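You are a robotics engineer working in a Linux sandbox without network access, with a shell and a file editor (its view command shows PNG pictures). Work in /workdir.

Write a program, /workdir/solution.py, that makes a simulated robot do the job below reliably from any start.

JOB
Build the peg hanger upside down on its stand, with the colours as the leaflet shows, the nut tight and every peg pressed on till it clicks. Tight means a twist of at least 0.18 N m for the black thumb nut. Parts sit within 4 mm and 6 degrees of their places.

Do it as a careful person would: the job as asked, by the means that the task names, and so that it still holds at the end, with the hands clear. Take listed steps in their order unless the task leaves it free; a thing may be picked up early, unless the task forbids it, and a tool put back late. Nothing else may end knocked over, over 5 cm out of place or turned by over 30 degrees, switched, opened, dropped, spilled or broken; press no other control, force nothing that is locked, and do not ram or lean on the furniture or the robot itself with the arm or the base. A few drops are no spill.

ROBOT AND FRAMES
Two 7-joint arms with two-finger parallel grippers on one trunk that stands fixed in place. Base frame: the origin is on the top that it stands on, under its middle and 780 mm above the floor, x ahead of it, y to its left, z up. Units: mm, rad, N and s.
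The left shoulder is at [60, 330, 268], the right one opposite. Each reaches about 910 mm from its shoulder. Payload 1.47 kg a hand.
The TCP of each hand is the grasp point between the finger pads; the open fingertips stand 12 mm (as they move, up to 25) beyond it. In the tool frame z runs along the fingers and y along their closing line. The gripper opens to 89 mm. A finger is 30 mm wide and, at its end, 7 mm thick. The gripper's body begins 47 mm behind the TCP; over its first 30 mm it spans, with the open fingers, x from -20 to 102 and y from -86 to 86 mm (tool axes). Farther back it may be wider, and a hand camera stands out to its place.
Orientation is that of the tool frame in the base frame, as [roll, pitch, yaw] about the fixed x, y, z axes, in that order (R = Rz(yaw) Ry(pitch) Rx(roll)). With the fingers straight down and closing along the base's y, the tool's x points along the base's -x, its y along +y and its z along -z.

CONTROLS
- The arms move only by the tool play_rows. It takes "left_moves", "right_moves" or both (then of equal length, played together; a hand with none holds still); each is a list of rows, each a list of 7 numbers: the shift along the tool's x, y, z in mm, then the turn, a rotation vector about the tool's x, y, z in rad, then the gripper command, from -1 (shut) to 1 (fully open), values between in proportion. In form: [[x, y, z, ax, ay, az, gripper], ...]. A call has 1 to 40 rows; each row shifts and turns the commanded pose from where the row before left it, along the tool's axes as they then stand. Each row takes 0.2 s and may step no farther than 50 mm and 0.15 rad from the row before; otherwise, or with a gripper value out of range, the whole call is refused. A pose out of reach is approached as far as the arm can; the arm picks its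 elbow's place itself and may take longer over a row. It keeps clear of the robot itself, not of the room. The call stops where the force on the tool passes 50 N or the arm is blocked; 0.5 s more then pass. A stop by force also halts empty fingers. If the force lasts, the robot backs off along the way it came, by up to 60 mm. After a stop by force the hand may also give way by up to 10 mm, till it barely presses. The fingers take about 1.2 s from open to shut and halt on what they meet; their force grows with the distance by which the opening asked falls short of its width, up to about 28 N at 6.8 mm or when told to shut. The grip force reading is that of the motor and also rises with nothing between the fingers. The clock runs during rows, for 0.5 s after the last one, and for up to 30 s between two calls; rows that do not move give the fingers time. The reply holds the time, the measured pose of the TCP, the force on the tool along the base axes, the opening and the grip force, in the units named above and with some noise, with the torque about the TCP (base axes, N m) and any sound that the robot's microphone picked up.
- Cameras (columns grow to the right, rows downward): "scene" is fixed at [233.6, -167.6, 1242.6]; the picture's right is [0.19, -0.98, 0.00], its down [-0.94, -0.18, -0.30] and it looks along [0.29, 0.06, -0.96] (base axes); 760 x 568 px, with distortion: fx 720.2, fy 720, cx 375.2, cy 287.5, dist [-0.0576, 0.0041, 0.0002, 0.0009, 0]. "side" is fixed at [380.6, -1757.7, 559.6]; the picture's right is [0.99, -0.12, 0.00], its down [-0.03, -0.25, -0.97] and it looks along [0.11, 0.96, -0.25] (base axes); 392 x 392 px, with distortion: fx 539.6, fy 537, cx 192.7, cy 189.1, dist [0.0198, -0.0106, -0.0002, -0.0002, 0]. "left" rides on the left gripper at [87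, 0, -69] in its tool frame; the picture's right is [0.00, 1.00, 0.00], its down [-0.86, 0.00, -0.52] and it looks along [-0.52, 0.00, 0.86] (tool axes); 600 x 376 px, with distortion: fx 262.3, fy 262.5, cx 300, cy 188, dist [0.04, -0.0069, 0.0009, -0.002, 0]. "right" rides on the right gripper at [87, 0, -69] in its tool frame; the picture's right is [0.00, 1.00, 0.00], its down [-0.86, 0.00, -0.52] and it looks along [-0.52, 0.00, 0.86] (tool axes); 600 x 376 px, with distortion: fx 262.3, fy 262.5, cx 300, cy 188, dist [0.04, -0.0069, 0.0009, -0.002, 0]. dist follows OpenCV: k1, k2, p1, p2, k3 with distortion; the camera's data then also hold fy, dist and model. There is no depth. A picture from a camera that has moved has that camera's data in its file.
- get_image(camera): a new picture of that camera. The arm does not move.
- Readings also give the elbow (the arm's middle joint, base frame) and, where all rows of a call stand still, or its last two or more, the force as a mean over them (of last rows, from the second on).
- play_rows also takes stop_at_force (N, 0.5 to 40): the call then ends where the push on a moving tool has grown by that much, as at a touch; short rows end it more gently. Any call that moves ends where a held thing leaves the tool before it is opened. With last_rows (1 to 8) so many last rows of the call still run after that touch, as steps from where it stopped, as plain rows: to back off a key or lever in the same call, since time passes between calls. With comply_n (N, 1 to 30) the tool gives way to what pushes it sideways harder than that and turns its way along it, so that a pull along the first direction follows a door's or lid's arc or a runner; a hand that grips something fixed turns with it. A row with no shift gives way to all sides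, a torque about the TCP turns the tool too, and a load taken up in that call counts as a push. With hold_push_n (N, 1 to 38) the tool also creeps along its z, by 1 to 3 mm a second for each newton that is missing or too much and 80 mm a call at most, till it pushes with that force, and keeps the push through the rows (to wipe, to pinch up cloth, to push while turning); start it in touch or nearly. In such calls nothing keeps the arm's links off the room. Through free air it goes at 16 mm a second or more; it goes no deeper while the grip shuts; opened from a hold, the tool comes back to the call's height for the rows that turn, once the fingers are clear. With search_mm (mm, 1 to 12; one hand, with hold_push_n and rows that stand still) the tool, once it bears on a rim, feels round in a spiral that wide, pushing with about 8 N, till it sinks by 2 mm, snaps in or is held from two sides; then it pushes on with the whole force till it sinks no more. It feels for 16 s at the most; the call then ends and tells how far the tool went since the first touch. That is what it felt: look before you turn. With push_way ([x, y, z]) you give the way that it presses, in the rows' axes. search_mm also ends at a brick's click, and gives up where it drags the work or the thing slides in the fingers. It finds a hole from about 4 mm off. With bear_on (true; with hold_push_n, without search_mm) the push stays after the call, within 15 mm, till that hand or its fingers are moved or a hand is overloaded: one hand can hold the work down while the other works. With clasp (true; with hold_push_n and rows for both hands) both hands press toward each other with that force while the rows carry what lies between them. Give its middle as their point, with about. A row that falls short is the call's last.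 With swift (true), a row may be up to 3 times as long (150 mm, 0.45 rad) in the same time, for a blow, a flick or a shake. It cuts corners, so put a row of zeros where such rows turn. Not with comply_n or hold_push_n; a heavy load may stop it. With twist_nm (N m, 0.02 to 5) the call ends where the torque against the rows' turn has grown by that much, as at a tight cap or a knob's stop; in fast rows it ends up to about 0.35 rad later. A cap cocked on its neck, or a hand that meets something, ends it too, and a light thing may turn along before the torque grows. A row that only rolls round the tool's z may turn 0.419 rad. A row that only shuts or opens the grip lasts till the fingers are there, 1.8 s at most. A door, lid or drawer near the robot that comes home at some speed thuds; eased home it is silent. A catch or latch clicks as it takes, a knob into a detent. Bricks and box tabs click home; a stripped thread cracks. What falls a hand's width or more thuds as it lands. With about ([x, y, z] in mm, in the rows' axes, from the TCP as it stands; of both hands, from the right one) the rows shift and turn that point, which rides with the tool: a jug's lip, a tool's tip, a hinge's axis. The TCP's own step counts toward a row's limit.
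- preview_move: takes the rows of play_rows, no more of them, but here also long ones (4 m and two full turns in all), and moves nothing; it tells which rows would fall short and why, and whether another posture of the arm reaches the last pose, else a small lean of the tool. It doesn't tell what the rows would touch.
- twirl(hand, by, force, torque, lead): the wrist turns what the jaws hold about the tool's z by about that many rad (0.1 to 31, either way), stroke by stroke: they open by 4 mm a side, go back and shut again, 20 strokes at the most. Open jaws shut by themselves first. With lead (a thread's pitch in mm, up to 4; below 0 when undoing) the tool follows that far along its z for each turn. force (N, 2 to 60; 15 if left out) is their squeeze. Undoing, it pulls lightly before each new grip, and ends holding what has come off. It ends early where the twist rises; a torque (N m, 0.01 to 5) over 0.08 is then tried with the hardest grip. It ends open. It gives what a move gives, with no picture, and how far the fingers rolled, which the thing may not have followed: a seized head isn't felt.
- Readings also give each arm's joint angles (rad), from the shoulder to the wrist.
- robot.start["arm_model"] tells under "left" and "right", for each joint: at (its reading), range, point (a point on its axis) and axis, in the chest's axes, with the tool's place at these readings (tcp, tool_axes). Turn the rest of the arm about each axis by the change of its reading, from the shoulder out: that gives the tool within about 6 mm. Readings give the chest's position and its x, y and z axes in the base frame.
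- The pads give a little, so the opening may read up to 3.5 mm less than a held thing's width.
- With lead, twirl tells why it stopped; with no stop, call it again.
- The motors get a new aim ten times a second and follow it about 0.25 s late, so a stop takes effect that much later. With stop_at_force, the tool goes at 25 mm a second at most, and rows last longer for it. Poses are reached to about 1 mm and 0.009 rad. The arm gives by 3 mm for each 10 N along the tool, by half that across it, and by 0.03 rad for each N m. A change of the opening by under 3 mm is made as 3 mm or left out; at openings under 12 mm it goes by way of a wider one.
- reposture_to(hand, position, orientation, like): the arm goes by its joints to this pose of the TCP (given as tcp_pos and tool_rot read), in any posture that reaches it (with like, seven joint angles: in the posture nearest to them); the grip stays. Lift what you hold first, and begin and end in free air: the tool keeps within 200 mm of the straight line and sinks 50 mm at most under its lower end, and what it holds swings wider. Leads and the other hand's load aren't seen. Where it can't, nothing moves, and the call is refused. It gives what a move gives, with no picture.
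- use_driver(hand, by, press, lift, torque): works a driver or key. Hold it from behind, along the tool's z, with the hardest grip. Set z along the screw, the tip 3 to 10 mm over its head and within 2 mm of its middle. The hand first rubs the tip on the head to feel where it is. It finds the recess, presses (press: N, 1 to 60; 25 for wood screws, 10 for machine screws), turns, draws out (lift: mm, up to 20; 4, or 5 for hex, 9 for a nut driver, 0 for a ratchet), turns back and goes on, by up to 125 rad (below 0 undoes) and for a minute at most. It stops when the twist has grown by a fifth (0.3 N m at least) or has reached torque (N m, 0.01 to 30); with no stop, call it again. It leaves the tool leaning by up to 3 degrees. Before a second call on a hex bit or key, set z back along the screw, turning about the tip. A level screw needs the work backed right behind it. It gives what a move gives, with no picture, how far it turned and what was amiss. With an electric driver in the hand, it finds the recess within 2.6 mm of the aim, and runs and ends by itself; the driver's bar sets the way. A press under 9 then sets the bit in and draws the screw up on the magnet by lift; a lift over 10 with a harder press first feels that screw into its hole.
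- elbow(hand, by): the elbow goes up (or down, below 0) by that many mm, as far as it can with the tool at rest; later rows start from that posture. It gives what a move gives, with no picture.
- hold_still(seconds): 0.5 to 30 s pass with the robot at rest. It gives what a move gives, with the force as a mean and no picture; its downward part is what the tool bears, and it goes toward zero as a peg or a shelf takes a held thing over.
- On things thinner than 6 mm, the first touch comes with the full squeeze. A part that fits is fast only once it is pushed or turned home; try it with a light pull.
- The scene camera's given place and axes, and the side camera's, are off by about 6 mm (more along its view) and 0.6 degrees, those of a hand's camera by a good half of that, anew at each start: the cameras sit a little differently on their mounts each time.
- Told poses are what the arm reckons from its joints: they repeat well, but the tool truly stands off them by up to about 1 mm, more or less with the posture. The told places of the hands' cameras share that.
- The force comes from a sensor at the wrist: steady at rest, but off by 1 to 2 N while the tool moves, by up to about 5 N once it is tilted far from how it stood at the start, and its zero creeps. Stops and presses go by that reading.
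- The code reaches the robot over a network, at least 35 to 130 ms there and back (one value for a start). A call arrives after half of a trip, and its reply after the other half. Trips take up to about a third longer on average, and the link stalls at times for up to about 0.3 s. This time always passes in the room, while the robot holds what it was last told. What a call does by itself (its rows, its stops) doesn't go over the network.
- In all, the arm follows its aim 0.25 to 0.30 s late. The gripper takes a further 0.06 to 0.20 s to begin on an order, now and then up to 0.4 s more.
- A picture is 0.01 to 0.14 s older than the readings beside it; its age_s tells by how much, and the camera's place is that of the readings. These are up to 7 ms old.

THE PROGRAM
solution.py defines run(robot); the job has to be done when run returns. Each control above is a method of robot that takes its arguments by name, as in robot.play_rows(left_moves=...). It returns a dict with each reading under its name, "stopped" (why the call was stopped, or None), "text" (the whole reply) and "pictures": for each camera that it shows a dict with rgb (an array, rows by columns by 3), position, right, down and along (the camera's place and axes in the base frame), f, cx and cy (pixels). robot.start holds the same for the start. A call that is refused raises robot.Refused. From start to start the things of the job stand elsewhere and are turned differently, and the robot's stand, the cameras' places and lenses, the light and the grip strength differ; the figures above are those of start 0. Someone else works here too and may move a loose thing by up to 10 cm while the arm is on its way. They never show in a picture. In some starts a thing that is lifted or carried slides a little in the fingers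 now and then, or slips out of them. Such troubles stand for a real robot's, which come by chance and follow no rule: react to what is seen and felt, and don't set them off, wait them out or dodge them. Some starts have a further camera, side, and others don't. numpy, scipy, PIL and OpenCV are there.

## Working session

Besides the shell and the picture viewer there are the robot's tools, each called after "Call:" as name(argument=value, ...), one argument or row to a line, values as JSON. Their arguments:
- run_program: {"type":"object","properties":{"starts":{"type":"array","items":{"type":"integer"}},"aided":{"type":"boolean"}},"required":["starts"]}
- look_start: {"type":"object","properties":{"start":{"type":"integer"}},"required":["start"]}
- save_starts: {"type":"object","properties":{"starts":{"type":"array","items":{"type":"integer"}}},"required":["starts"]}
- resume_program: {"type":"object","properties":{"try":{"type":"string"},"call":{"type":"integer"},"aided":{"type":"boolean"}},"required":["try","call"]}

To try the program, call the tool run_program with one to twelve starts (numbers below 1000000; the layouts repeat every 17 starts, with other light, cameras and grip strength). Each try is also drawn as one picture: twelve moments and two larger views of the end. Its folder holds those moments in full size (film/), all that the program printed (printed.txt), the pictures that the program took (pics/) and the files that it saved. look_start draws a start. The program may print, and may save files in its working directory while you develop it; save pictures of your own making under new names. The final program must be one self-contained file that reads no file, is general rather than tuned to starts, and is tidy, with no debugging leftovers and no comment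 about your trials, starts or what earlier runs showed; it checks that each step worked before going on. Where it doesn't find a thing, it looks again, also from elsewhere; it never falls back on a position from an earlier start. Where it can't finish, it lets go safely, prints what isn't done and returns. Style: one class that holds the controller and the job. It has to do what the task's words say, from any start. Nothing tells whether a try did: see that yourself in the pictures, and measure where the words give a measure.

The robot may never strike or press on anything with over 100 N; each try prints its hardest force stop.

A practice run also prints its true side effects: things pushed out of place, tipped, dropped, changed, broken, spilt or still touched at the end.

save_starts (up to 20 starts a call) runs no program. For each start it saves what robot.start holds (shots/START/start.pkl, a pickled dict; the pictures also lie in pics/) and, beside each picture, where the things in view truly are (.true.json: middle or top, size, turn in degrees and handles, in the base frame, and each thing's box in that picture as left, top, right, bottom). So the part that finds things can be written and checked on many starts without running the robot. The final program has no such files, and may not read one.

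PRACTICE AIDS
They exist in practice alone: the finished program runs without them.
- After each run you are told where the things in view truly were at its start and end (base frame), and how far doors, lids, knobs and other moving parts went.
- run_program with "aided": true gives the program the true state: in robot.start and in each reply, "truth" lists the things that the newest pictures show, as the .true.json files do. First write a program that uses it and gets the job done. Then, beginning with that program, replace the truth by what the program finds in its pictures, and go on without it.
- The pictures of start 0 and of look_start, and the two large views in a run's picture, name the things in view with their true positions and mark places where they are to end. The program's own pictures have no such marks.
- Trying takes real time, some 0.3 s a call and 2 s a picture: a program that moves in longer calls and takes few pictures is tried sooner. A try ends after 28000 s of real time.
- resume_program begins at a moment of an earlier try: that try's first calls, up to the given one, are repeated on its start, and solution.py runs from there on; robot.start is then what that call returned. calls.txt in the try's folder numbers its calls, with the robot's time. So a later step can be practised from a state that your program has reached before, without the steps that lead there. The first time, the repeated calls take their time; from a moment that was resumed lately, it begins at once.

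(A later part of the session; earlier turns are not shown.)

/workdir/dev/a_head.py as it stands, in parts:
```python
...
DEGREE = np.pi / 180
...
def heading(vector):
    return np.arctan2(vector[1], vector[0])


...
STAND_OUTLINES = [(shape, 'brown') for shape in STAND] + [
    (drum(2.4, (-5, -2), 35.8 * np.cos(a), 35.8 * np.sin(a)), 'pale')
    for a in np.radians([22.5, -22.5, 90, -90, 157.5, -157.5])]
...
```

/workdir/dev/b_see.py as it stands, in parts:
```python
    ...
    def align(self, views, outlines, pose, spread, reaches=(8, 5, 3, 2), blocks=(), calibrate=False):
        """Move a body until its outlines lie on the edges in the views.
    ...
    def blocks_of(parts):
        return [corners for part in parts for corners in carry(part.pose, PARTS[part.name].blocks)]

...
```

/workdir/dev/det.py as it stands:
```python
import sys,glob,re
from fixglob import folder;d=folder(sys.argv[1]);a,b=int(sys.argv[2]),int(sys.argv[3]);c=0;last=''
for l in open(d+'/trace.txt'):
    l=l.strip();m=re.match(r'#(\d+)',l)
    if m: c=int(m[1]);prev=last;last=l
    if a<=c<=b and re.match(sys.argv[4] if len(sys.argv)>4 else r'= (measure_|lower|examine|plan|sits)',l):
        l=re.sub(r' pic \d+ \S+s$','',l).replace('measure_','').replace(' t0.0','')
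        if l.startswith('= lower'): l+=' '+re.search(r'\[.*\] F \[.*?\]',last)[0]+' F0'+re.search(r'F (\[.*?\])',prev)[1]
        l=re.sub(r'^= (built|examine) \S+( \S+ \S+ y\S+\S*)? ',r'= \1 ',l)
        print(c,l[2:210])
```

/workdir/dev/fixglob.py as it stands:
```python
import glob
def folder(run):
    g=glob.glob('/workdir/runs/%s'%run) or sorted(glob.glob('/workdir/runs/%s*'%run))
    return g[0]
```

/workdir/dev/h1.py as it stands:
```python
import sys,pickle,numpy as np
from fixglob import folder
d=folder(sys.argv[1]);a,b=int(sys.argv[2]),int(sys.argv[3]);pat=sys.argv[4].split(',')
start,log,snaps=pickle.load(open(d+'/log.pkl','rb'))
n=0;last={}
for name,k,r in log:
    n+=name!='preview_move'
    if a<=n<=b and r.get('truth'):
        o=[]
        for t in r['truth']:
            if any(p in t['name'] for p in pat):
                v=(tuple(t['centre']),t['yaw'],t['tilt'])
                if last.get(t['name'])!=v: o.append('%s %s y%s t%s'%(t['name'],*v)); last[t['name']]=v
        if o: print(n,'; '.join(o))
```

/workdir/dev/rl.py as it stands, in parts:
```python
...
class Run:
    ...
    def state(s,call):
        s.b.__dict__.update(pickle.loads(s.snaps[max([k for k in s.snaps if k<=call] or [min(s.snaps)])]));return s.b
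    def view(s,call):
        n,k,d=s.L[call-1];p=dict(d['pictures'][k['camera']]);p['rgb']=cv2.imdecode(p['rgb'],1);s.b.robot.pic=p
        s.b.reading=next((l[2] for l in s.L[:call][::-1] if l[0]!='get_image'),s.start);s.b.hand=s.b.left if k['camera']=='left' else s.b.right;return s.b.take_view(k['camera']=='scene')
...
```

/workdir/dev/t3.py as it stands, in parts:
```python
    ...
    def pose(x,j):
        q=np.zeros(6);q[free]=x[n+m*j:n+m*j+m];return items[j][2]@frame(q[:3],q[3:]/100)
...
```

View /workdir/pics/c8_a.png

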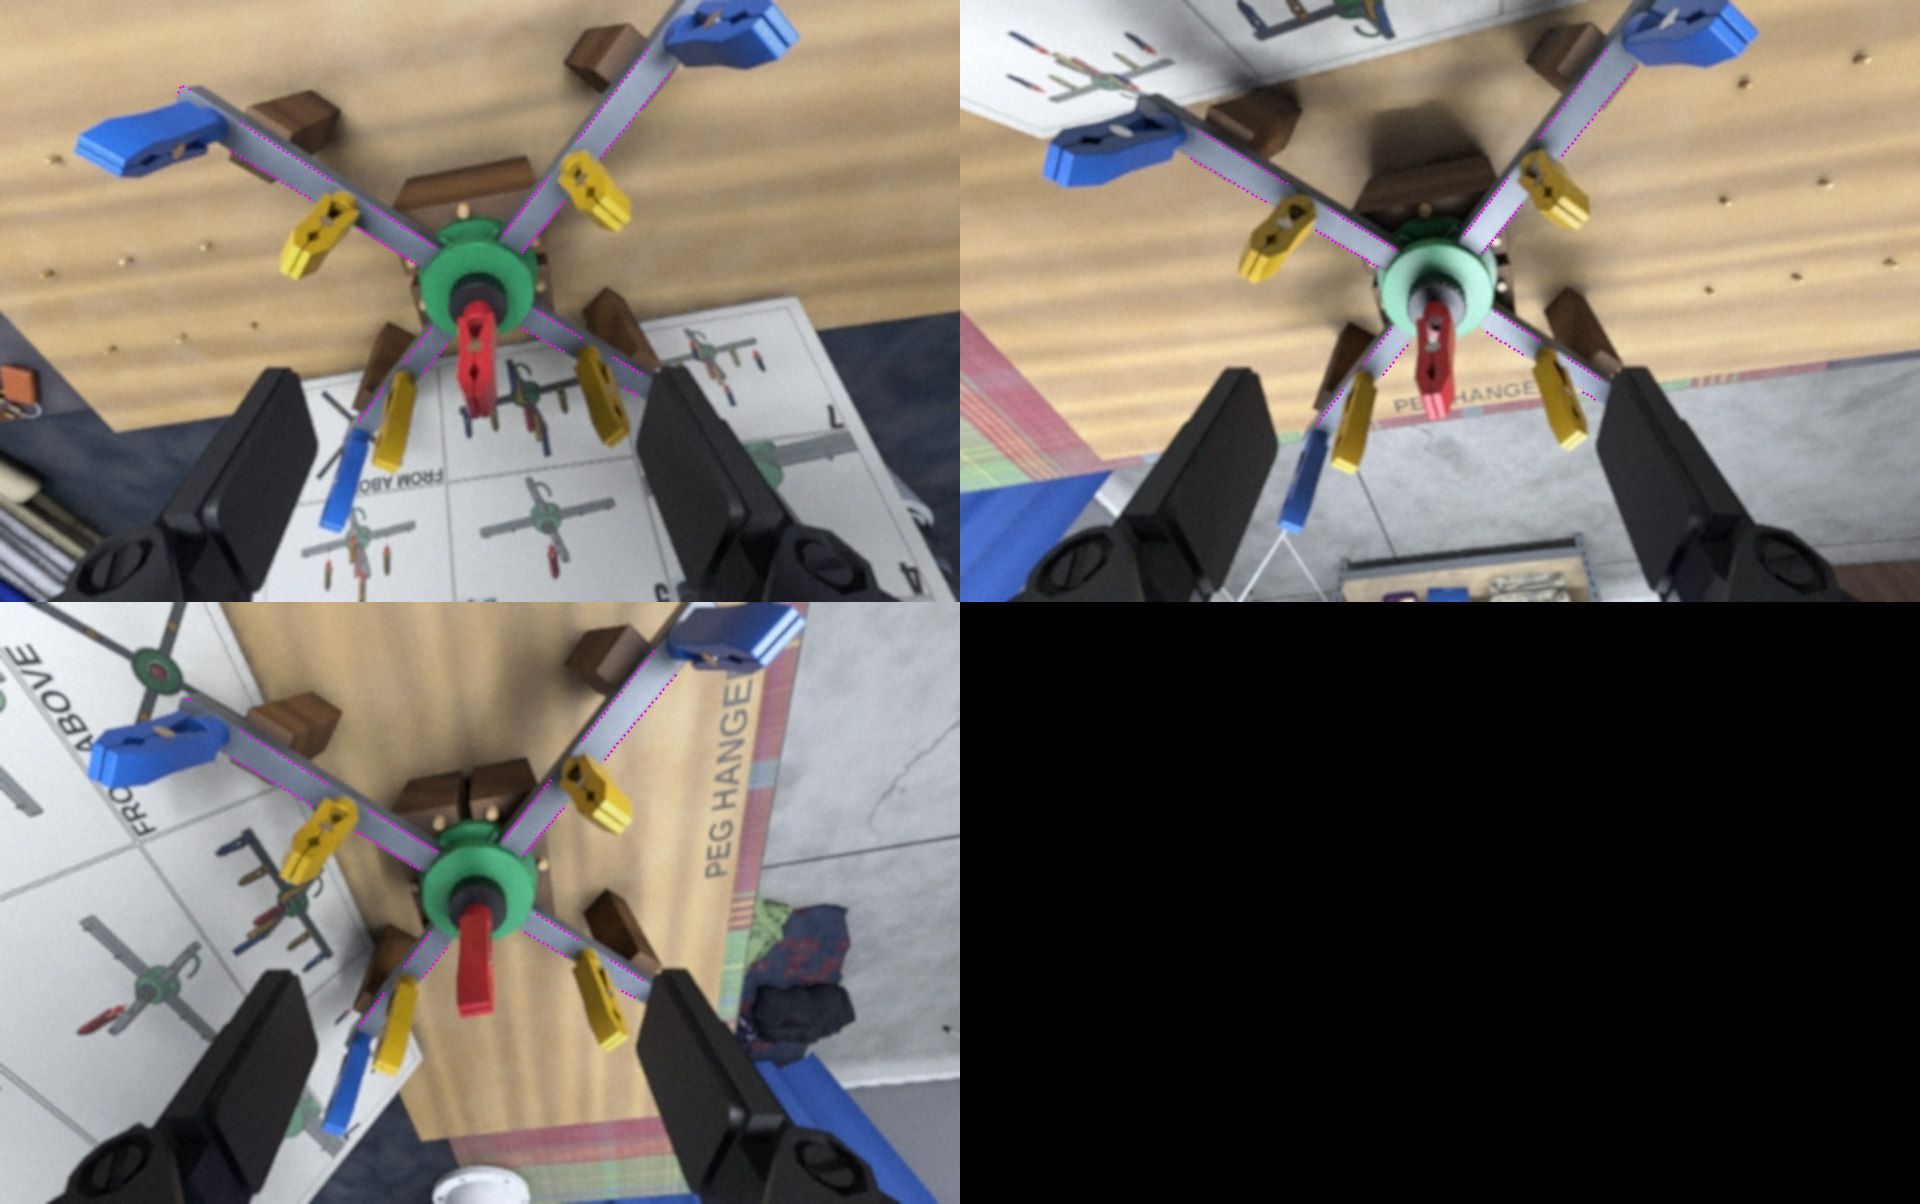

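```bash
cd /workdir/dev; python det.py 026_start12 215 256 '(= (measure_hanger|sits)|skews)' | cut -c1-170 | tail -16; python det.py 026_start12 596 620 '(= (measure_hanger|sits arm)|skews)' | cut -c1-170 ; cat > h3.py <<'E'
from rl import *
R=Run('026_start12');b=R.state(600)
print('stand',b.stand[:3,3],heading(b.stand[:,0])/DEGREE)
for hand,cs in ((b.right,(594,596,598,600)),(b.left,(536,538))):
  b.hand=hand
  vs=[R.view(c) for c in cs]
  blocks=b.blocks_of(b.built)
  for sub in ([vs]+[[v] for v in vs]):
    f=b.align(sub,STAND_OUTLINES,b.stand,(3,3,0,0,0,0.01),(8,5,3,2),blocks)
    print(hand.name,len(sub),'stand fit',(f.pose-b.stand)[:3,3],(heading(f.pose[:,0])-heading(b.stand[:,0]))/DEGREE,f.support,f.count)
E
python h3.py; sed -n '/def calibrate/,/def measure_hub/p' b_see.py
```

```text
223 sits armP(494.0 41.4 88.8 y87.8)s1.03 -> True fit(P(494.2 41.6 87.9 y87.9 t0.7) 0.82 n180)TRUE [493.0, 42.0, 99.0] y88.0 t0 d[-1.   0.6  0.2]
223 sits armP(412.2 -35.7 88.7 y177.8)s1.00 -> True fit(P(412.0 -36.0 87.9 y177.9 t0.1) 0.84 n169)TRUE [411.0, -35.0, 99.0] y178.0 t0 d[-1.2  0.7  0.3]
223 sits armP(489.5 -117.6 88.7 y-92.5)s1.02 -> True fit(P(489.3 -117.7 87.8 y-92.6 t0.1) 0.94 n210)TRUE [488.0, -117.0, 99.0] y-92.0 t0 d[-1.5  0.6  0.3]
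223 sits armP(571.5 -40.8 88.7 y-2.5)s1.03 -> True fit(P(571.6 -40.6 88.3 y-2.5 t0.2) 0.97 n199)TRUE [571.0, -40.0, 99.0] y-2.0 t0 d[-0.5  0.8  0.3]
223 sits discP(491.9 -38.4 100.8 y119.8)s1.03 -> True fit(P(491.8 -38.3 100.3 y119.8) 0.66 n57)TRUE [491.0, -38.0, 105.0] y64.0 t0 d[-0.9  0.4  0.2]
223 sits nutP(491.6 -38.0 116.8 y-165.2)s0.97 -> True fit(P(491.4 -37.8 115.6 y-165.2 t0.1) 0.88 n74)TRUE [491.0, -37.0, 123.0] y83.0 t0 d[-0.6  1.  -0.3]
223 ews [ 0.1  0.2 -0.2 -0.1] stray 0.5 hub [0.3 0.2] TRUE [(0, -2), (1, -2), (2, -2), (3, -2)] [-1.0]
253 hanger [. .] -> None fit(P(491.7 -38.0 88.9 y89.4) 0.85 n729)
253 sits armP(494.4 42.2 88.8 y87.9)s1.03 -> True fit(P(494.8 42.4 87.3 y88.1 t0.7) 0.82 n184)TRUE [494.0, 43.0, 99.0] y88.0 t0 d[-0.4  0.8  0.2]
253 sits armP(411.7 -35.2 88.7 y178.7)s1.00 -> True fit(P(411.5 -35.4 88.0 y178.7 t0.3) 0.85 n173)TRUE [411.0, -34.0, 99.0] y179.0 t0 d[-0.7  1.2  0.3]
253 sits armP(489.6 -117.5 88.7 y-92.4)s1.02 -> True fit(P(489.3 -117.7 87.3 y-92.4) 0.94 n208)TRUE [488.0, -117.0, 99.0] y-92.0 t0 d[-1.6  0.5  0.3]
253 sits armP(571.9 -41.2 88.7 y-2.3)s1.03 -> True fit(P(572.0 -41.0 88.3 y-2.3 t0.2) 0.96 n194)TRUE [571.0, -40.0, 99.0] y-2.0 t0 d[-0.9  1.2  0.3]
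253 sits discP(492.4 -37.7 100.8 y119.7)s1.03 -> True fit(P(492.4 -37.7 100.0 y119.7) 0.73 n80)TRUE [491.0, -37.0, 105.0] y64.0 t0 d[-1.4  0.7  0.2]
253 sits nutP(492.3 -38.1 108.8 y44.4)s0.97 -> True fit(P(492.2 -38.0 107.7 y44.4 t0.1) 0.97 n38)TRUE [491.0, -37.0, 115.0] y78.0 t0 d[-1.3  1.1 -0.3]
253 ews [-1.7 -0.9 -2.  -1.9] stray 4.4 hub [0.5 0. ] TRUE [(0, -2), (1, -1), (2, -2), (3, -2)] [-2.0]
599 hanger [4] -> None fit(P(492.7 -41.1 88.9 y90.3) 0.86 n708)
599 sits armP(492.6 38.9 88.5 y88.9)s1.03 -> True fit(P(492.6 38.9 88.0 y88.9 t0.2) 0.90 n211)TRUE [492.0, 42.0, 99.0] y89.0 t0 d[-0.6  3.1  0.5]
599 sits armP(412.7 -38.0 88.7 y179.6)s1.00 -> True fit(P(412.7 -38.2 87.7 y179.8 t0.2) 0.90 n180)TRUE [410.0, -37.0, 99.0] y180.0 t0 d[-2.7  1.   0.3]
599 sits armP(489.4 -120.1 88.6 y-91.3)s1.02 -> True fit(P(489.3 -120.1 87.9 y-91.3 t0.1) 1.00 n192)TRUE [489.0, -117.0, 99.0] y-91.0 t0 d[-0.4  3.1  0.4]
599 sits armP(570.9 -41.7 88.7 y-2.0)s1.03 -> True fit(P(571.2 -41.7 88.2 y-1.9 t0.2) 0.99 n192)TRUE [570.0, -40.0, 99.0] y-2.0 t0 d[-0.9  1.7  0.3]
599 ews [-0.7 -0.1 -0.9 -1.6] stray 6.6 hub [-1.  -2.9] TRUE [(0, -1), (1, 0), (2, -1), (3, -2)] [-1.0]
612 hanger [. .] -> None fit(P(492.8 -40.9 88.9 y89.5) 0.90 n403)
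612 sits armP(493.5 39.1 88.8 y87.9)s1.03 -> True fit(P(493.9 39.1 87.7 y87.9 t0.1) 0.88 n91)TRUE [493.0, 42.0, 99.0] y88.0 t0 d[-0.5  2.9  0.2]
612 sits armP(412.7 -38.6 83.8 y178.5 t0.7)s1.00 -> False fit(P(412.7 -38.6 83.8 y178.5 t0.7) 0.86 n96)TRUE [411.0, -36.0, 99.0] y179.0 t0 d[-1.8  2.7  5.2]
612 sits armP(488.6 -120.8 88.8 y-92.0)s1.02 -> True fit(P(488.3 -120.8 87.8 y-92.1 t0.2) 0.99 n102)TRUE [488.0, -117.0, 99.0] y-92.0 t0 d[-0.6  3.8  0.2]
612 sits armP(570.8 -42.7 88.8 y-2.7)s1.03 -> True fit(P(571.1 -42.6 88.5 y-2.7 t0.1) 0.99 n106)TRUE [570.0, -41.0, 99.0] y-3.0 t0 d[-0.8  1.7  0.2]
616 hanger [4] -> None fit(P(492.8 -40.7 88.9 y89.4) 0.84 n695)
616 sits armP(493.9 42.0 88.5 y88.1)s1.03 -> True fit(P(493.9 41.8 88.0 y88.1 t0.1) 0.90 n214)TRUE [493.0, 42.0, 99.0] y88.0 t0 d[-0.9  0.   0.5]
616 sits armP(412.9 -36.5 88.7 y178.9)s1.00 -> True fit(P(412.9 -36.7 87.8 y179.1 t0.4) 0.89 n180)TRUE [411.0, -36.0, 99.0] y179.0 t0 d[-1.9  0.5  0.3]
616 sits armP(488.4 -120.2 88.6 y-92.1)s1.02 -> True fit(P(488.3 -120.2 87.7 y-92.1 t0.1) 0.99 n191)TRUE [488.0, -117.0, 99.0] y-92.0 t0 d[-0.4  3.2  0.4]
616 sits armP(571.0 -42.4 88.6 y-2.8)s1.03 -> True fit(P(571.4 -42.5 88.1 y-2.7 t0.1) 0.99 n194)TRUE [570.0, -41.0, 99.0] y-3.0 t0 d[-1.   1.4  0.4]
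616 ews [-1.5 -0.8 -1.7 -2.4] stray 8.0 hub [-0.6 -2.7] TRUE [(0, -2), (1, -1), (2, -2), (3, -3)] [-2.0]
stand [491.35 -38.31  88.4 ] 44.624509271805316
right 4 stand fit [-0.12 -0.13  0.  ] -0.035408626775602886 0.8446601941747572 696
right 1 stand fit [-0.3   0.09  0.  ] -0.027549227676191407 0.9285714285714286 195
right 1 stand fit [-0.2  -0.24  0.  ] -0.031085443855013217 0.7107843137254902 145
right 1 stand fit [-0.08 -0.11  0.  ] 0.0016192509020594404 0.90625 203
right 1 stand fit [ 0.01 -0.33  0.  ] 0.005141486709829028 0.7958115183246073 152
left 2 stand fit [0.12 0.19 0.  ] -0.044458983482497126 0.8235294117647058 392
left 1 stand fit [0.32 0.22 0.  ] -0.0008433337521861416 0.8326180257510729 194
left 1 stand fit [-0.05  0.18  0.  ] -0.046737532441330616 0.8271604938271605 201
    def calibrate(self, views):
        """Fit the stand's place and the camera's mount together; True if the stand is confirmed."""
        rim = self.align(views, HUB_RIM, self.stand, (20, 20, 1, 0, 0, 0), (30, 15, 8, 3), calibrate=True)
        fit = self.align(views, STAND_OUTLINES, rim.pose, (20, 20, 2, 0, 0, 0.1), (14, 8, 5, 3, 2), calibrate=True)
        self.stand, self.hub = fit.pose, fit.pose @ frame(0.5 * Z, QUARTER / 2 * Z)
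        return fit.support > 0.55 and self.measure_hub(views)

    def measure_hub(self, views, blocks=()):
```

```bash
cd /workdir/dev; python sm.py 026_start16 | cut -c1-2500
```

```text
== 026_start16 The disc part slipped out of the fingers. / The yellow part slipped out of the fingers. / Stopped: the yellow part could not be picked up. / Not done: 1 x yellow not mounted, 4 x blue not mounted, arms not lined up. / calls 501 pics 89 time 1194.1 cpu 50
~ ~ ~ at stand [ 0.25  0.37 -1.4 ] | arm@54: L4 f5 | arm@84: L4 f5 | arm@112: L5 f5 | arm@139: g(c34,p-10) L4 f5 | disc@165: thud-0 DROP:cross TRAVELFAIL HUNT@179 L-1 | nut@205: L-1 | straight@229: [ 1.7 -0.8 0.1 2.9] 6.7[ 0. -0.4] [ 1.8 -0.8 -0.1 -0. ] 4.1[ 0. -0.4] [-0. -0.6 0. -0.1] 1.4[ 0.4 -0.2] T true-2 -3 -2 -2 h[-1.0] | tighten@255: twistTrue | red@285: ~ L5 f4 snap27 | yellow@318: L1 snap24 | yellow@348: DROP:lift PICKFAIL HUNT@361 L1 snap18 | yellow@393: L1 snap17 | yellow@422: NG g(c138,pt70) PUT_ASIDE@431 EASE EASE TRAVELFAIL ~ PICKFAIL NG g(c130,pt70) PICKFAIL BAD[#449 ts end (1 is at the shoulder); short by 2.0 mm and 0.07 rad)] EASE STOP[#455  the force on the tool passed its limit at 60] EASE STOP[#460  the force on the tool passed its limit at 58] TRAVELFAIL PICKFAIL STOP[#462  the force on the tool passed its limit at 50] EASE STOP[#465  the force on the tool passed its limit at 60] EASE STOP[#468  the force on the tool passed its limit at 77] TRAVELFAIL PICKFAIL STOP[#470  the force on the tool passed its limit at 60] EASE STOP[#473  the force on the tool passed its limit at 72] EASE STOP[#476  the force on the tool passed its limit at 62] TRAVELFAIL PICKFAIL STOP[#478  the force on the tool passed its limit at 60] EASE STOP[#481  the force on the tool passed its limit at 61] EASE STOP[#484  the force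 on the tool passed its limit at 60] TRAVELFAIL PICKFAIL STOP[#486  the force on the tool passed its limit at 61] EASE STOP[#489  the force on the tool passed its limit at 78] EASE STOP[#492  the force on the tool passed its limit at 79] TRAVELFAIL PICKFAIL STOP[#494  the force on the tool passed its limit at 62] EASE STOP[#497  the force on the tool passed its limit at 61] EASE STOP[#500  the force on the tool passed its limit at 61] TRAVELFAIL PICKFAIL ~
```

```bash
cd /workdir/dev; python det.py 026_start16 421 466 '.' | grep -v 'preview' | cut -c1-250 | sed 's/left hand out of reach, approached as far as the arm can/OOR/; s/right hand out of reach, approached as far as the arm can/OOR/'; python h1.py 026_start16 421 466 'hub,board,yellow' | cut -c1-260
```

```text
421 21 play_ t1024 l [506.7, -17.6, 218.7] F [0.2, 0.5, 0.2] w 88.8 j 0.7 0.3 -0.1 1.6 0.0 1.2 1.5
421 travel T(506.1 -18.4 220.0 y49.6 p0 r-0) -> True 
421 hanger [. .] -> None fit(P(491.8 -36.4 90.1 y90.6) 0.88 n607)
421 sits armP(492.0 44.2 90.1 y89.2)s1.04 -> True fit(P(492.0 44.2 89.9 y89.2) 0.81 n135)TRUE [491.0, 44.0, 99.0] y89.0 t0 d[-1.  -0.2 -1.1]
421 sits armP(411.5 -35.7 89.9 y179.5)s1.05 -> True fit(P(411.4 -35.5 89.1 y179.5 t0.1) 0.72 n107)TRUE [411.0, -36.0, 99.0] y179.0 t0 d[-0.5 -0.3 -0.9]
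421 sits armP(491.7 -114.9 90.0 y-89.4)s1.03 -> True fit(P(491.9 -115.3 89.2 y-89.4 t0.2) 0.98 n161)TRUE [491.0, -116.0, 99.0] y-90.0 t0 d[-0.7 -1.1 -1. ]
421 sits armP(570.4 -36.0 89.9 y-0.5)s1.04 -> True fit(P(570.6 -36.3 89.2 y-0.6 t0.2) 0.98 n203)TRUE [570.0, -37.0, 99.0] y-1.0 t0 d[-0.4 -1.  -0.9]
421 sits discP(491.6 -35.5 102.0 y-149.3)s1.06 -> True fit(P(491.7 -35.5 101.4 y-149.3) 0.67 n63)TRUE [491.0, -36.0, 105.0] y0.0 t0 d[-0.6 -0.5 -1. ]
421 sits nutP(490.8 -36.2 110.1 y45.3)s1.00 -> True fit(P(490.8 -36.1 109.6 y45.3) 1.00 n31)TRUE [490.0, -37.0, 115.0] y110.0 t0 d[-0.8 -0.8 -1.6]
421 sits redP(490.9 -36.1 125.0 y45.3)s0.95 -> True fit(P(490.7 -36.2 124.7 y45.4 t0.2) 0.99 n103)TRUE [490.0, -37.0, 154.0] y43.0 t0 d[-0.9 -0.9 -1. ]
421 sits yellowP(491.9 39.1 102.1 y89.7)s0.95 -> True fit(P(492.0 38.9 102.0 y89.6 t0.2) 0.86 n74)TRUE [491.0, 39.0, 131.0] y90.0 t0 d[-0.9 -0.1 -1.1]
421 sits yellowP(416.5 -35.4 101.9 y-0.0)s1.06 -> True fit(P(416.4 -35.4 101.7 y-0.1 t0.1) 0.97 n84)TRUE [416.0, -36.0, 131.0] y-1.0 t0 d[-0.5 -0.6 -0.9]
421 sits yellowP(491.5 -110.3 101.9 y-89.6)s1.03 -> True fit(P(491.5 -110.2 101.6 y-89.6 t0.2) 0.81 n70)TRUE [491.0, -111.0, 131.0] y-90.0 t0 d[-0.5 -0.7 -0.9]
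421 ews [-0.7 -0.4  0.7 -0.4] stray 2.4 hub [ 0.8 -0.3] TRUE [(0, -1), (1, -1), (2, 0), (3, -1)] [0.0]
421 inspect -> None 
421 mount -> None 
421 mount yellow call 422
421 fetch yellow [8] call 422
421 pick yellowP(686.3 18.1 17.1 y-92.2 t90.0)s1.06 [8] call 422
421 plan yellowP(686.3 18.1 17.1 y-92.2 t90.0)s1.06 -> None 
421 plan yellowP(686.3 18.1 17.1 y-92.2 t90.0)s1.06 -> grasp(c138 o26 P(-23.2 -0.0 51.4 y0.0 t70.0)) 
423 23 play_ t1029 l [672.5, -7.4, 99.8] F [0.9, 0.1, 0.9] w 25.9 j 0.4 1.0 -0.1 0.8 0.4 1.3 1.3
423 travel T(671.8 -7.2 101.4 y60.2 p-20 r-0) -> True 
423 examine -> yellowP(686.4 19.3 17.0 y-19.4 t90.0)s0.91 TRUE [671.0, -9.0, 16.0] y-120.0 t91 d[-0.5 -2.3 -1. ]
425 25 play_ t1030 l [669.7, -8.8, 90.1] F [0.2, 0.2, 0.0] w 25.9 j 0.4 1.0 -0.1 0.9 0.4 1.3 1.3
426 26 play_ t1032 l [664.3, -20.2, 55.9] F [0.2, 0.1, 0.1] w 25.9 j 0.4 1.1 -0.1 0.9 0.4 1.2 1.3
427 27 play_ t1035 l [661.4, -25.5, 38.8] F [0.2, 0.4, 0.4] w 25.9 j 0.5 1.1 -0.1 0.9 0.4 1.2 1.3
428 28 play_ t1036 l [661.4, -25.5, 38.7] F [0.5, 0.0, 0.4] w 12.0 j 0.5 1.1 -0.1 0.9 0.4 1.2 1.3
430 30 play_ t1038 l [661.7, -25.6, 51.2] F [0.2, 0.3, 0.1] w 12.0 j 0.5 1.1 -0.1 0.9 0.4 1.2 1.3
431 31 play_ t1039 l [671.0, -10.2, 99.8] F [0.5, 0.2, 0.2] w 12.0 j 0.4 1.1 -0.1 0.8 0.4 1.3 1.3
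431 pick -> True 
431 fetch -> None 
431 insert [8] call 431
431 insert -> None 
431 put_aside call 431
432 32 play_ t1044 l [336.1, -160.0, 148.5] F [0.5, 0.2, 0.4] w 12.0 j 0.8 0.7 0.2 1.3 0.0 1.5 0.5
433 33 play_ t1045 l [338.6, -167.2, 130.1] F [-3.4, 4.1, 41.6] w 12.0 j 0.9 0.7 0.2 1.4 0.0 1.4 0.5
433 ease_arm call 433
434 34 play_ t1047 l [335.6, -163.8, 131.5] F [-2.7, 1.0, 15.6] w 12.0 j 0.9 0.4 0.2 1.8 -0.1 1.0 0.6
434 ease_arm -> None 
435 35 play_ t1049 l [336.1, -157.4, 139.6] F [0.9, 0.6, 0.7] w 12.0 j 0.8 0.7 0.2 1.4 0.0 1.4 0.5
435 ease_arm call 435
436 36 play_ t1051 l [336.7, -156.8, 147.4] F [0.5, 0.2, 0.2] w 12.0 j 0.9 0.4 0.2 1.8 -0.1 1.0 0.6
436 ease_arm -> None 
437 37 play_ t1053 l [337.3, -161.0, 147.8] F [0.3, 0.3, 0.1] w 12.0 j 0.9 0.7 0.2 1.3 0.1 1.5 0.5
438 38 play_ t1054 l [338.8, -166.6, 130.8] F [-4.9, 6.6, 42.4] w 12.0 j 0.9 0.7 0.2 1.4 0.1 1.4 0.5
438 travel T(336.4 -161.6 105.3 y-29.9 p-20 r-0) -> False 
439 39 play_ t1056 l [339.8, -166.4, 132.6] F [1.2, 1.0, 1.7] w 23.7 j 0.9 0.7 0.2 1.4 0.1 1.4 0.5
440 40 play_ t1058 l [338.0, -163.3, 129.0] F [1.6, -1.7, 8.3] w 24.3 j 0.9 0.7 0.2 1.4 0.1 1.4 0.5
441 41 play_ t1059 l [352.8, -169.9, 175.3] F [0.1, 0.4, 0.3] w 24.0 j 0.9 0.7 0.2 1.2 0.0 1.6 0.5
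441 release -> yellowP(383.7 -193.5 110.3 y-57.4 t91.3)s1.06 
441 put_aside -> None 
441 fetch yellow [8] call 441
441 pick yellowP(383.7 -193.5 110.3 y-57.4 t91.3)s1.06 [8] call 441
441 park call 441
442 42 play_ t1064 l [541.0, 400.3, 407.6] F [0.5, 0.3, 0.3] w 88.8 j 0.1 0.1 -0.2 1.4 0.0 1.6 -0.0
442 travel T(539.9 400.2 408.0 y8.3 p0 r-0) -> True 
442 park -> None 
442 plan yellowP(383.7 -193.5 110.3 y-57.4 t91.3)s1.06 -> grasp(c21 o26 T(-22.9 -0.0 50.3 y-180.0 p-45 r0)) 
443 43 play_ t1070 r [300.3, -143.8, 177.2] F [1.7, 0.1, -0.6] w 25.9 j 0.2 -0.9 1.0 2.8 -0.1 0.8 1.6
444 44 elbow t1071 r [300.4, -143.8, 177.1] F [1.3, 0.4, -0.7] w 25.9 j 0.7 -0.5 0.5 2.8 -0.7 1.0 2.1 OOR: row 1
444 travel T(299.5 -144.1 177.1 y-29.6 p46 r-1) -> True 
444 examine -> None 
444 find yellow -> None yellowP(330.4 -249.4 17.2 y135.4 t90.0)s0.90 TRUE [302.0, -231.0, 15.0] y134.0 t91 d[-11.2  42.9  -2.2]
444 pick -> False 
444 pick yellowP(330.4 -249.4 17.2 y135.4 t90.0)s0.90 [8] call 445
444 plan yellowP(330.4 -249.4 17.2 y135.4 t90.0)s0.90 -> None 
444 plan yellowP(330.4 -249.4 17.2 y135.4 t90.0)s0.90 -> grasp(c130 o26 P(-23.2 -0.0 51.4 y180.0 t70.0)) 
446 46 play_ t1076 r [314.2, -273.6, 150.7] F [0.6, 0.1, -1.1] w 25.9 j 0.3 -0.4 0.1 2.6 -0.2 1.2 2.6
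447 47 play_ t1078 r [314.3, -273.0, 102.3] F [1.4, -0.2, 0.6] w 25.6 j 0.2 -0.3 0.1 2.7 -0.2 1.0 2.7
447 travel T(313.6 -273.2 101.4 y-125.0 p20 r-0) -> True 
447 examine -> None 
447 find yellow -> None yellowP(178.4 -169.1 17.3 y137.0 t90.0)s0.76 TRUE [227.0, -221.0, 73.0] y-20.0 t40 d[ 19.6 -44.3  55.7]
447 pick -> False 
447 pick yellowP(178.4 -169.1 17.3 y137.0 t90.0)s0.76 [8] call 448
447 eview:  row 7 (row 7: joint 2, 4 at its end (1 is at the shoulder); short by 8.0 mm and 0.454 rad; another posture of the arm rea
447 eview:  row 7 (row 7: joint 2, 4 at its end (1 is at the shoulder); short by 8.0 mm and 0.454 rad; another posture of the arm rea
447 plan yellowP(178.4 -169.1 17.3 y137.0 t90.0)s0.76 -> grasp(c19 o26 T(-23.3 0.0 48.6 y-180.0 p-50 r0)) 
449 49 play_ t1084 r [297.2, -232.4, 151.4] F [1.4, 0.2, -0.7] w 25.9 j 1.5 -2.0 -1.0 3.2 -1.5 1.8 1.1 OOR: row 22 (row 22: joint 2, 4 at its end (1 is at the
450 50 elbow t1085 r [297.1, -232.2, 151.4] F [1.4, 0.0, -0.6] w 25.9 j 1.5 -2.0 -1.0 3.2 -1.5 1.8 1.1 OOR: row 1
450 ease_arm call 450
451 51 play_ t1088 r [411.6, -185.1, 151.1] F [1.0, -0.2, -0.9] w 25.9 j 2.1 -1.5 -1.2 2.4 -1.2 1.7 1.2
452 52 elbow t1089 r [411.1, -185.8, 151.2] F [1.0, 0.0, -0.8] w 25.9 j 1.7 -0.6 -1.2 2.4 -0.7 1.1 0.8
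452 ease_arm -> None 
453 53 play_ t1095 r [265.8, -191.5, 150.1] F [1.1, -0.1, -1.2] w 25.9 j 1.9 -1.5 -1.4 2.4 -0.7 1.7 -1.6
454 54 elbow t1096 r [265.9, -191.7, 149.8] F [0.9, -0.3, -1.2] w 25.9 j 1.7 -0.7 -1.3 2.5 -0.2 1.4 -2.2
455 55 play_ t1098 r [267.9, -188.9, 116.9] F [1.4, -0.1, 3.0] w 26.4 j 1.8 -0.7 -1.5 2.5 -0.2 1.3 -2.2 stops so far: 1, the hardest at 60 N | stopped in row 3 (right hand): the force on the tool passed its limit
455 ease_arm call 455
456 56 play_ t1100 r [373.6, -116.2, 184.8] F [0.9, 0.1, -0.7] w 25.9 j 1.7 -0.5 -1.0 2.4 -0.5 1.0 -1.9 stops so far: 1, the hardest at 60 N
457 57 elbow t1101 r [373.9, -116.7, 184.8] F [0.9, 0.0, -0.9] w 25.9 j 1.4 -0.4 -0.8 2.4 -0.3 1.0 -2.1 OOR: row 1 | stops so far: 1, the hardest at 60 N
457 ease_arm -> None 
458 58 play_ t1104 r [265.1, -191.6, 149.3] F [0.7, 0.1, -1.1] w 25.9 j 1.5 -0.4 -1.2 2.5 0.1 1.4 -2.5 stops so far: 1, the hardest at 60 N
459 59 elbow t1105 r [265.3, -191.5, 149.2] F [0.7, -0.1, -1.4] w 25.9 j 1.1 -0.2 -0.8 2.5 0.2 1.4 -2.6 OOR: row 1 | stops so far: 1, the hardest at 60 N
460 60 play_ t1106 r [266.5, -189.7, 119.0] F [0.1, -1.0, 3.8] w 25.9 j 1.1 -0.1 -0.8 2.5 0.3 1.3 -2.7 stops so far: 2, the hardest at 60 N | stopped in row 3 (right hand): the force on the tool passed its limit 
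460 travel T(265.9 -192.0 90.4 y165.4 p40 r-0) -> False 
460 pick -> False 
460 pick yellowP(178.4 -169.1 17.3 y137.0 t90.0)s0.76 [8] call 460
460 plan yellowP(178.4 -169.1 17.3 y137.0 t90.0)s0.76 -> grasp(c22 o26 T(-22.7 0.0 50.8 y-180.0 p-44 r0)) 
461 61 play_ t1108 r [272.2, -193.7, 149.3] F [0.5, -0.2, -1.3] w 25.9 j 1.1 -0.1 -0.9 2.4 0.3 1.5 -2.8 stops so far: 2, the hardest at 60 N
462 62 play_ t1109 r [273.5, -193.8, 119.0] F [0.6, -0.6, 3.6] w 25.9 j 1.1 0.1 -0.9 2.4 0.4 1.4 -2.9 stops so far: 3, the hardest at 60 N | stopped in row 3 (right hand): the force on the tool passed its limit a
462 ease_arm call 462
463 63 play_ t1111 r [380.6, -124.8, 149.3] F [1.1, 0.0, -0.8] w 25.9 j 1.1 -0.2 -0.5 2.5 -0.1 0.9 -2.2 stops so far: 3, the hardest at 60 N
463 ease_arm -> None 
464 64 play_ t1114 r [272.7, -193.6, 149.6] F [0.8, 0.0, -1.4] w 25.9 j 1.0 -0.0 -0.8 2.4 0.3 1.5 -2.8 stops so far: 3, the hardest at 60 N
465 65 play_ t1115 r [275.8, -190.4, 118.0] F [0.3, -0.4, 4.2] w 26.4 j 1.0 0.1 -0.8 2.4 0.4 1.5 -2.9 stops so far: 4, the hardest at 60 N | stopped in row 4 (right hand): the force on the tool passed its limit a
465 ease_arm call 465
466 66 play_ t1118 r [379.0, -124.1, 149.9] F [0.9, 0.0, -0.9] w 25.9 j 1.1 -0.2 -0.5 2.5 -0.1 0.8 -2.2 stops so far: 4, the hardest at 60 N
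466 ease_arm -> None 
421 yellow swivel peg (671.0, -9.0, 16.0) y-120.0 t91; yellow swivel peg (416.0, -36.0, 131.0) y-1.0 t0; yellow swivel peg (491.0, -111.0, 131.0) y-90.0 t0; yellow swivel peg (491.0, 39.0, 131.0) y90.0 t0; green hanger hub (490.0, -37.0, 73.0) y45.0 t0
422 yellow swivel peg (671.0, -9.0, 16.0) y-120.0 t91; yellow swivel peg (416.0, -36.0, 131.0) y-1.0 t0; yellow swivel peg (491.0, -111.0, 131.0) y-90.0 t0; yellow swivel peg (491.0, 39.0, 131.0) y90.0 t0
422 yellow swivel peg (671.0, -9.0, 16.0) y-120.0 t91; yellow swivel peg (416.0, -36.0, 131.0) y-1.0 t0; yellow swivel peg (491.0, -111.0, 131.0) y-90.0 t0; yellow swivel peg (491.0, 39.0, 131.0) y90.0 t0
423 yellow swivel peg (671.0, -9.0, 16.0) y-120.0 t91; yellow swivel peg (416.0, -36.0, 131.0) y-1.0 t0; yellow swivel peg (491.0, -111.0, 131.0) y-90.0 t0; yellow swivel peg (491.0, 39.0, 131.0) y90.0 t0
424 yellow swivel peg (671.0, -9.0, 16.0) y-120.0 t91; yellow swivel peg (416.0, -36.0, 131.0) y-1.0 t0; yellow swivel peg (491.0, -111.0, 131.0) y-90.0 t0; yellow swivel peg (491.0, 39.0, 131.0) y90.0 t0
425 yellow swivel peg (671.0, -9.0, 16.0) y-120.0 t91; yellow swivel peg (416.0, -36.0, 131.0) y-1.0 t0; yellow swivel peg (491.0, -111.0, 131.0) y-90.0 t0; yellow swivel peg (491.0, 39.0, 131.0) y90.0 t0
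426 yellow swivel peg (671.0, -9.0, 16.0) y-120.0 t91; yellow swivel peg (416.0, -36.0, 131.0) y-1.0 t0; yellow swivel peg (491.0, -111.0, 131.0) y-90.0 t0; yellow swivel peg (491.0, 39.0, 131.0) y90.0 t0; peg hanger board (504.0, -52.0, 45.0) y45.0 t0
427 yellow swivel peg (671.0, -9.0, 16.0) y-120.0 t91; yellow swivel peg (416.0, -36.0, 131.0) y-1.0 t0; yellow swivel peg (491.0, -111.0, 131.0) y-90.0 t0; yellow swivel peg (491.0, 39.0, 131.0) y90.0 t0
428 yellow swivel peg (672.0, -9.0, 16.0) y-121.0 t91; yellow swivel peg (416.0, -36.0, 131.0) y-1.0 t0; yellow swivel peg (491.0, -111.0, 131.0) y-90.0 t0; yellow swivel peg (491.0, 39.0, 131.0) y90.0 t0
429 yellow swivel peg (672.0, -9.0, 16.0) y-121.0 t91; yellow swivel peg (416.0, -36.0, 131.0) y-1.0 t0; yellow swivel peg (491.0, -111.0, 131.0) y-90.0 t0; yellow swivel peg (491.0, 39.0, 131.0) y90.0 t0
430 yellow swivel peg (672.0, -9.0, 28.0) y-121.0 t91; yellow swivel peg (416.0, -36.0, 131.0) y-1.0 t0; yellow swivel peg (491.0, -111.0, 131.0) y-90.0 t0; yellow swivel peg (491.0, 39.0, 131.0) y90.0 t0
431 yellow swivel peg (681.0, 6.0, 77.0) y-119.0 t91; yellow swivel peg (416.0, -36.0, 131.0) y-1.0 t0; yellow swivel peg (491.0, -111.0, 131.0) y-90.0 t0; yellow swivel peg (491.0, 39.0, 131.0) y90.0 t0
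431 yellow swivel peg (681.0, 6.0, 77.0) y-120.0 t91; yellow swivel peg (416.0, -36.0, 131.0) y-1.0 t0; yellow swivel peg (491.0, -111.0, 131.0) y-90.0 t0; yellow swivel peg (491.0, 39.0, 131.0) y90.0 t0
432 yellow swivel peg (353.0, -171.0, 126.0) y141.0 t91; yellow swivel peg (249.0, -141.0, 75.0) y-23.0 t37; yellow swivel peg (303.0, -234.0, 75.0) y-98.0 t37; yellow swivel peg (321.0, -100.0, 139.0) y82.0 t38; green hanger hub (342.0, -149.0, 60.0) y30.0 t3
433 yellow swivel peg (355.0, -178.0, 110.0) y166.0 t92; yellow swivel peg (251.0, -149.0, 74.0) y-23.0 t39; yellow swivel peg (308.0, -241.0, 74.0) y-96.0 t36; yellow swivel peg (323.0, -109.0, 139.0) y83.0 t39; green hanger hub (345.0, -155.0, 59.0) y30.0 t3
434 yellow swivel peg (357.0, -178.0, 118.0) y149.0 t109; yellow swivel peg (255.0, -152.0, 74.0) y-22.0 t39; yellow swivel peg (314.0, -243.0, 74.0) y-93.0 t38; yellow swivel peg (324.0, -110.0, 139.0) y85.0 t39; green hanger hub (348.0, -156.0, 59.0) y32.0 t
435 yellow swivel peg (353.0, -167.0, 119.0) y-143.0 t90; yellow swivel peg (255.0, -149.0, 74.0) y-22.0 t38; yellow swivel peg (314.0, -240.0, 74.0) y-93.0 t38; yellow swivel peg (325.0, -106.0, 139.0) y85.0 t38; green hanger hub (348.0, -153.0, 60.0) y33.0 t
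436 yellow swivel peg (359.0, -170.0, 134.0) y150.0 t110; yellow swivel peg (255.0, -149.0, 74.0) y-22.0 t38; yellow swivel peg (314.0, -240.0, 74.0) y-93.0 t38; yellow swivel peg (325.0, -106.0, 139.0) y85.0 t38
437 yellow swivel peg (354.0, -171.0, 127.0) y128.0 t90; yellow swivel peg (255.0, -149.0, 74.0) y-22.0 t38; yellow swivel peg (314.0, -240.0, 74.0) y-93.0 t38; yellow swivel peg (325.0, -106.0, 139.0) y85.0 t38
438 yellow swivel peg (356.0, -178.0, 110.0) y123.0 t92; yellow swivel peg (257.0, -155.0, 73.0) y-23.0 t40; yellow swivel peg (318.0, -246.0, 73.0) y-92.0 t37; yellow swivel peg (326.0, -114.0, 139.0) y86.0 t40; green hanger hub (351.0, -158.0, 58.0) y31.0 t4
439 yellow swivel peg (348.0, -192.0, 101.0) y-147.0 t67; yellow swivel peg (255.0, -158.0, 74.0) y-22.0 t39; yellow swivel peg (317.0, -249.0, 73.0) y-90.0 t39; yellow swivel peg (323.0, -116.0, 139.0) y86.0 t40; green hanger hub (349.0, -161.0, 59.0) y33.0 t
440 yellow swivel peg (302.0, -231.0, 15.0) y134.0 t91; yellow swivel peg (254.0, -154.0, 73.0) y-24.0 t40; yellow swivel peg (316.0, -246.0, 73.0) y-89.0 t40; yellow swivel peg (320.0, -113.0, 138.0) y87.0 t41; green hanger hub (347.0, -158.0, 59.0) y33.0 t41
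441 yellow swivel peg (302.0, -231.0, 15.0) y134.0 t91; yellow swivel peg (254.0, -152.0, 73.0) y-24.0 t40; yellow swivel peg (317.0, -244.0, 73.0) y-89.0 t40; yellow swivel peg (321.0, -110.0, 138.0) y87.0 t40; green hanger hub (347.0, -156.0, 59.0) y34.0 t40
442 yellow swivel peg (302.0, -231.0, 15.0) y134.0 t91; yellow swivel peg (254.0, -152.0, 73.0) y-24.0 t40; yellow swivel peg (317.0, -244.0, 73.0) y-89.0 t40; yellow swivel peg (321.0, -110.0, 138.0) y87.0 t40
442 yellow swivel peg (302.0, -231.0, 15.0) y134.0 t91; yellow swivel peg (254.0, -152.0, 73.0) y-24.0 t40; yellow swivel peg (317.0, -244.0, 73.0) y-89.0 t40; yellow swivel peg (321.0, -110.0, 138.0) y87.0 t40
443 yellow swivel peg (302.0, -231.0, 15.0) y134.0 t91; yellow swivel peg (254.0, -152.0, 73.0) y-24.0 t40; yellow swivel peg (317.0, -244.0, 73.0) y-89.0 t40; yellow swivel peg (321.0, -110.0, 138.0) y87.0 t40
444 yellow swivel peg (302.0, -231.0, 15.0) y134.0 t91; yellow swivel peg (254.0, -152.0, 73.0) y-24.0 t40; yellow swivel peg (317.0, -244.0, 73.0) y-89.0 t40; yellow swivel peg (321.0, -110.0, 138.0) y87.0 t40
445 yellow swivel peg (302.0, -231.0, 15.0) y134.0 t91; yellow swivel peg (254.0, -152.0, 73.0) y-24.0 t40; yellow swivel peg (317.0, -244.0, 73.0) y-89.0 t40; yellow swivel peg (321.0, -110.0, 138.0) y87.0 t40
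445 yellow swivel peg (302.0, -231.0, 15.0) y134.0 t91; yellow swivel peg (254.0, -152.0, 73.0) y-24.0 t40; yellow swivel peg (317.0, -244.0, 73.0) y-89.0 t40; yellow swivel peg (321.0, -110.0, 138.0) y87.0 t40
446 yellow swivel peg (302.0, -231.0, 15.0) y134.0 t91; yellow swivel peg (234.0, -224.0, 73.0) y-18.0 t40; yellow swivel peg (305.0, -310.0, 73.0) y-83.0 t40; yellow swivel peg (296.0, -176.0, 138.0) y93.0 t40; green hanger hub (327.0, -219.0, 59.0) y40.0 t40
447 yellow swivel peg (301.0, -230.0, 15.0) y137.0 t91; yellow swivel peg (227.0, -221.0, 73.0) y-20.0 t40; yellow swivel peg (296.0, -308.0, 73.0) y-84.0 t40; yellow swivel peg (289.0, -175.0, 138.0) y92.0 t40; green hanger hub (320.0, -218.0, 59.0) y38.0 t40
448 yellow swivel peg (300.0, -230.0, 15.0) y137.0 t91; yellow swivel peg (227.0, -221.0, 73.0) y-20.0 t40; yellow swivel peg (296.0, -308.0, 73.0) y-84.0 t40; yellow swivel peg (289.0, -175.0, 138.0) y92.0 t40
448 yellow swivel peg (300.0, -230.0, 15.0) y137.0 t91; yellow swivel peg (227.0, -221.0, 73.0) y-20.0 t40; yellow swivel peg (296.0, -308.0, 73.0) y-84.0 t40; yellow swivel peg (289.0, -174.0, 138.0) y92.0 t40
448 yellow swivel peg (300.0, -230.0, 15.0) y137.0 t91; yellow swivel peg (227.0, -221.0, 73.0) y-20.0 t40; yellow swivel peg (296.0, -308.0, 73.0) y-84.0 t40; yellow swivel peg (289.0, -174.0, 138.0) y92.0 t40
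448 yellow swivel peg (300.0, -230.0, 15.0) y137.0 t91; yellow swivel peg (226.0, -221.0, 73.0) y-20.0 t40; yellow swivel peg (296.0, -308.0, 73.0) y-84.0 t40; yellow swivel peg (289.0, -174.0, 138.0) y92.0 t40
449 yellow swivel peg (300.0, -230.0, 15.0) y137.0 t91; yellow swivel peg (227.0, -220.0, 73.0) y-20.0 t40; yellow swivel peg (296.0, -308.0, 73.0) y-85.0 t40; yellow swivel peg (290.0, -174.0, 138.0) y92.0 t40
450 yellow swivel peg (300.0, -230.0, 15.0) y137.0 t91; yellow swivel peg (227.0, -220.0, 73.0) y-19.0 t40; yellow swivel peg (296.0, -308.0, 73.0) y-85.0 t39; yellow swivel peg (290.0, -174.0, 138.0) y92.0 t40
451 yellow swivel peg (301.0, -230.0, 15.0) y137.0 t91; yellow swivel peg (227.0, -220.0, 73.0) y-19.0 t39; yellow swivel peg (296.0, -308.0, 73.0) y-85.0 t39; yellow swivel peg (290.0, -173.0, 138.0) y92.0 t40; green hanger hub (320.0, -218.0, 59.0) y38.0 t39
452 yellow swivel peg (301.0, -230.0, 15.0) y137.0 t91; yellow swivel peg (227.0, -220.0, 73.0) y-19.0 t39; yellow swivel peg (296.0, -308.0, 73.0) y-85.0 t39; yellow swivel peg (290.0, -173.0, 138.0) y92.0 t40
453 yellow swivel peg (268.0, -230.0, 15.0) y-162.0 t91; yellow swivel peg (185.0, -261.0, 73.0) y1.0 t39; yellow swivel peg (280.0, -320.0, 73.0) y-65.0 t39; yellow swivel peg (228.0, -196.0, 138.0) y112.0 t40; green hanger hub (272.0, -227.0, 59.0) y58.0 t40
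454 yellow swivel peg (268.0, -230.0, 15.0) y-162.0 t91; yellow swivel peg (185.0, -261.0, 73.0) y1.0 t39; yellow swivel peg (280.0, -320.0, 73.0) y-65.0 t39; yellow swivel peg (228.0, -196.0, 138.0) y112.0 t40
455 yellow swivel peg (263.0, -231.0, 15.0) y-154.0 t91; yellow swivel peg (178.0, -253.0, 77.0) y4.0 t34; yellow swivel peg (272.0, -310.0, 87.0) y-66.0 t35; yellow swivel peg (217.0, -180.0, 132.0) y113.0 t34; green hanger hub (265.0, -220.0, 61.0) y63.0 t34
456 yellow swivel peg (263.0, -231.0, 15.0) y-153.0 t91; yellow swivel peg (179.0, -261.0, 74.0) y2.0 t39; yellow swivel peg (275.0, -317.0, 74.0) y-64.0 t39; yellow swivel peg (219.0, -194.0, 137.0) y115.0 t39; peg hanger board (423.0, -88.0, 45.0) y40.0 t0
457 yellow swivel peg (263.0, -231.0, 15.0) y-153.0 t91; yellow swivel peg (179.0, -261.0, 74.0) y2.0 t39; yellow swivel peg (275.0, -317.0, 74.0) y-64.0 t39; yellow swivel peg (219.0, -194.0, 137.0) y115.0 t39
458 yellow swivel peg (263.0, -231.0, 15.0) y-153.0 t91; yellow swivel peg (179.0, -261.0, 74.0) y2.0 t39; yellow swivel peg (275.0, -317.0, 74.0) y-64.0 t39; yellow swivel peg (219.0, -194.0, 137.0) y115.0 t39; green hanger hub (265.0, -224.0, 59.0) y60.0 t39
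459 yellow swivel peg (263.0, -231.0, 15.0) y-153.0 t91; yellow swivel peg (179.0, -261.0, 74.0) y2.0 t39; yellow swivel peg (275.0, -317.0, 74.0) y-64.0 t39; yellow swivel peg (219.0, -194.0, 137.0) y115.0 t39
460 yellow swivel peg (260.0, -232.0, 15.0) y-149.0 t91; yellow swivel peg (176.0, -261.0, 74.0) y3.0 t39; yellow swivel peg (272.0, -316.0, 74.0) y-64.0 t39; yellow swivel peg (215.0, -193.0, 136.0) y116.0 t39; green hanger hub (261.0, -223.0, 60.0) y61.0 t39
460 yellow swivel peg (260.0, -232.0, 15.0) y-149.0 t91; yellow swivel peg (176.0, -261.0, 74.0) y3.0 t39; yellow swivel peg (272.0, -316.0, 74.0) y-64.0 t39; yellow swivel peg (215.0, -193.0, 136.0) y116.0 t39
461 yellow swivel peg (260.0, -232.0, 15.0) y-149.0 t91; yellow swivel peg (176.0, -261.0, 74.0) y3.0 t39; yellow swivel peg (272.0, -316.0, 74.0) y-64.0 t39; yellow swivel peg (215.0, -194.0, 136.0) y116.0 t39; green hanger hub (261.0, -223.0, 59.0) y61.0 t39
462 yellow swivel peg (260.0, -232.0, 15.0) y-149.0 t91; yellow swivel peg (177.0, -260.0, 76.0) y3.0 t38; yellow swivel peg (273.0, -316.0, 74.0) y-65.0 t38; yellow swivel peg (218.0, -193.0, 138.0) y115.0 t38; green hanger hub (262.0, -223.0, 60.0) y59.0 t38
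463 yellow swivel peg (260.0, -232.0, 15.0) y-149.0 t91; yellow swivel peg (176.0, -261.0, 74.0) y3.0 t39; yellow swivel peg (272.0, -317.0, 74.0) y-64.0 t39; yellow swivel peg (216.0, -194.0, 137.0) y115.0 t39
464 yellow swivel peg (260.0, -232.0, 15.0) y-149.0 t91; yellow swivel peg (176.0, -261.0, 74.0) y3.0 t39; yellow swivel peg (272.0, -317.0, 74.0) y-64.0 t39; yellow swivel peg (216.0, -194.0, 137.0) y115.0 t39; green hanger hub (261.0, -224.0, 59.0) y60.0 t39
465 yellow swivel peg (260.0, -232.0, 15.0) y-149.0 t91; yellow swivel peg (174.0, -240.0, 74.0) y-6.0 t39; yellow swivel peg (260.0, -310.0, 74.0) y-74.0 t39; yellow swivel peg (224.0, -180.0, 136.0) y106.0 t39; green hanger hub (265.0, -217.0, 59.0) y51.0 t3
466 yellow swivel peg (260.0, -232.0, 15.0) y-149.0 t91; yellow swivel peg (174.0, -240.0, 74.0) y-7.0 t39; yellow swivel peg (260.0, -311.0, 74.0) y-74.0 t39; yellow swivel peg (224.0, -181.0, 136.0) y106.0 t39
```

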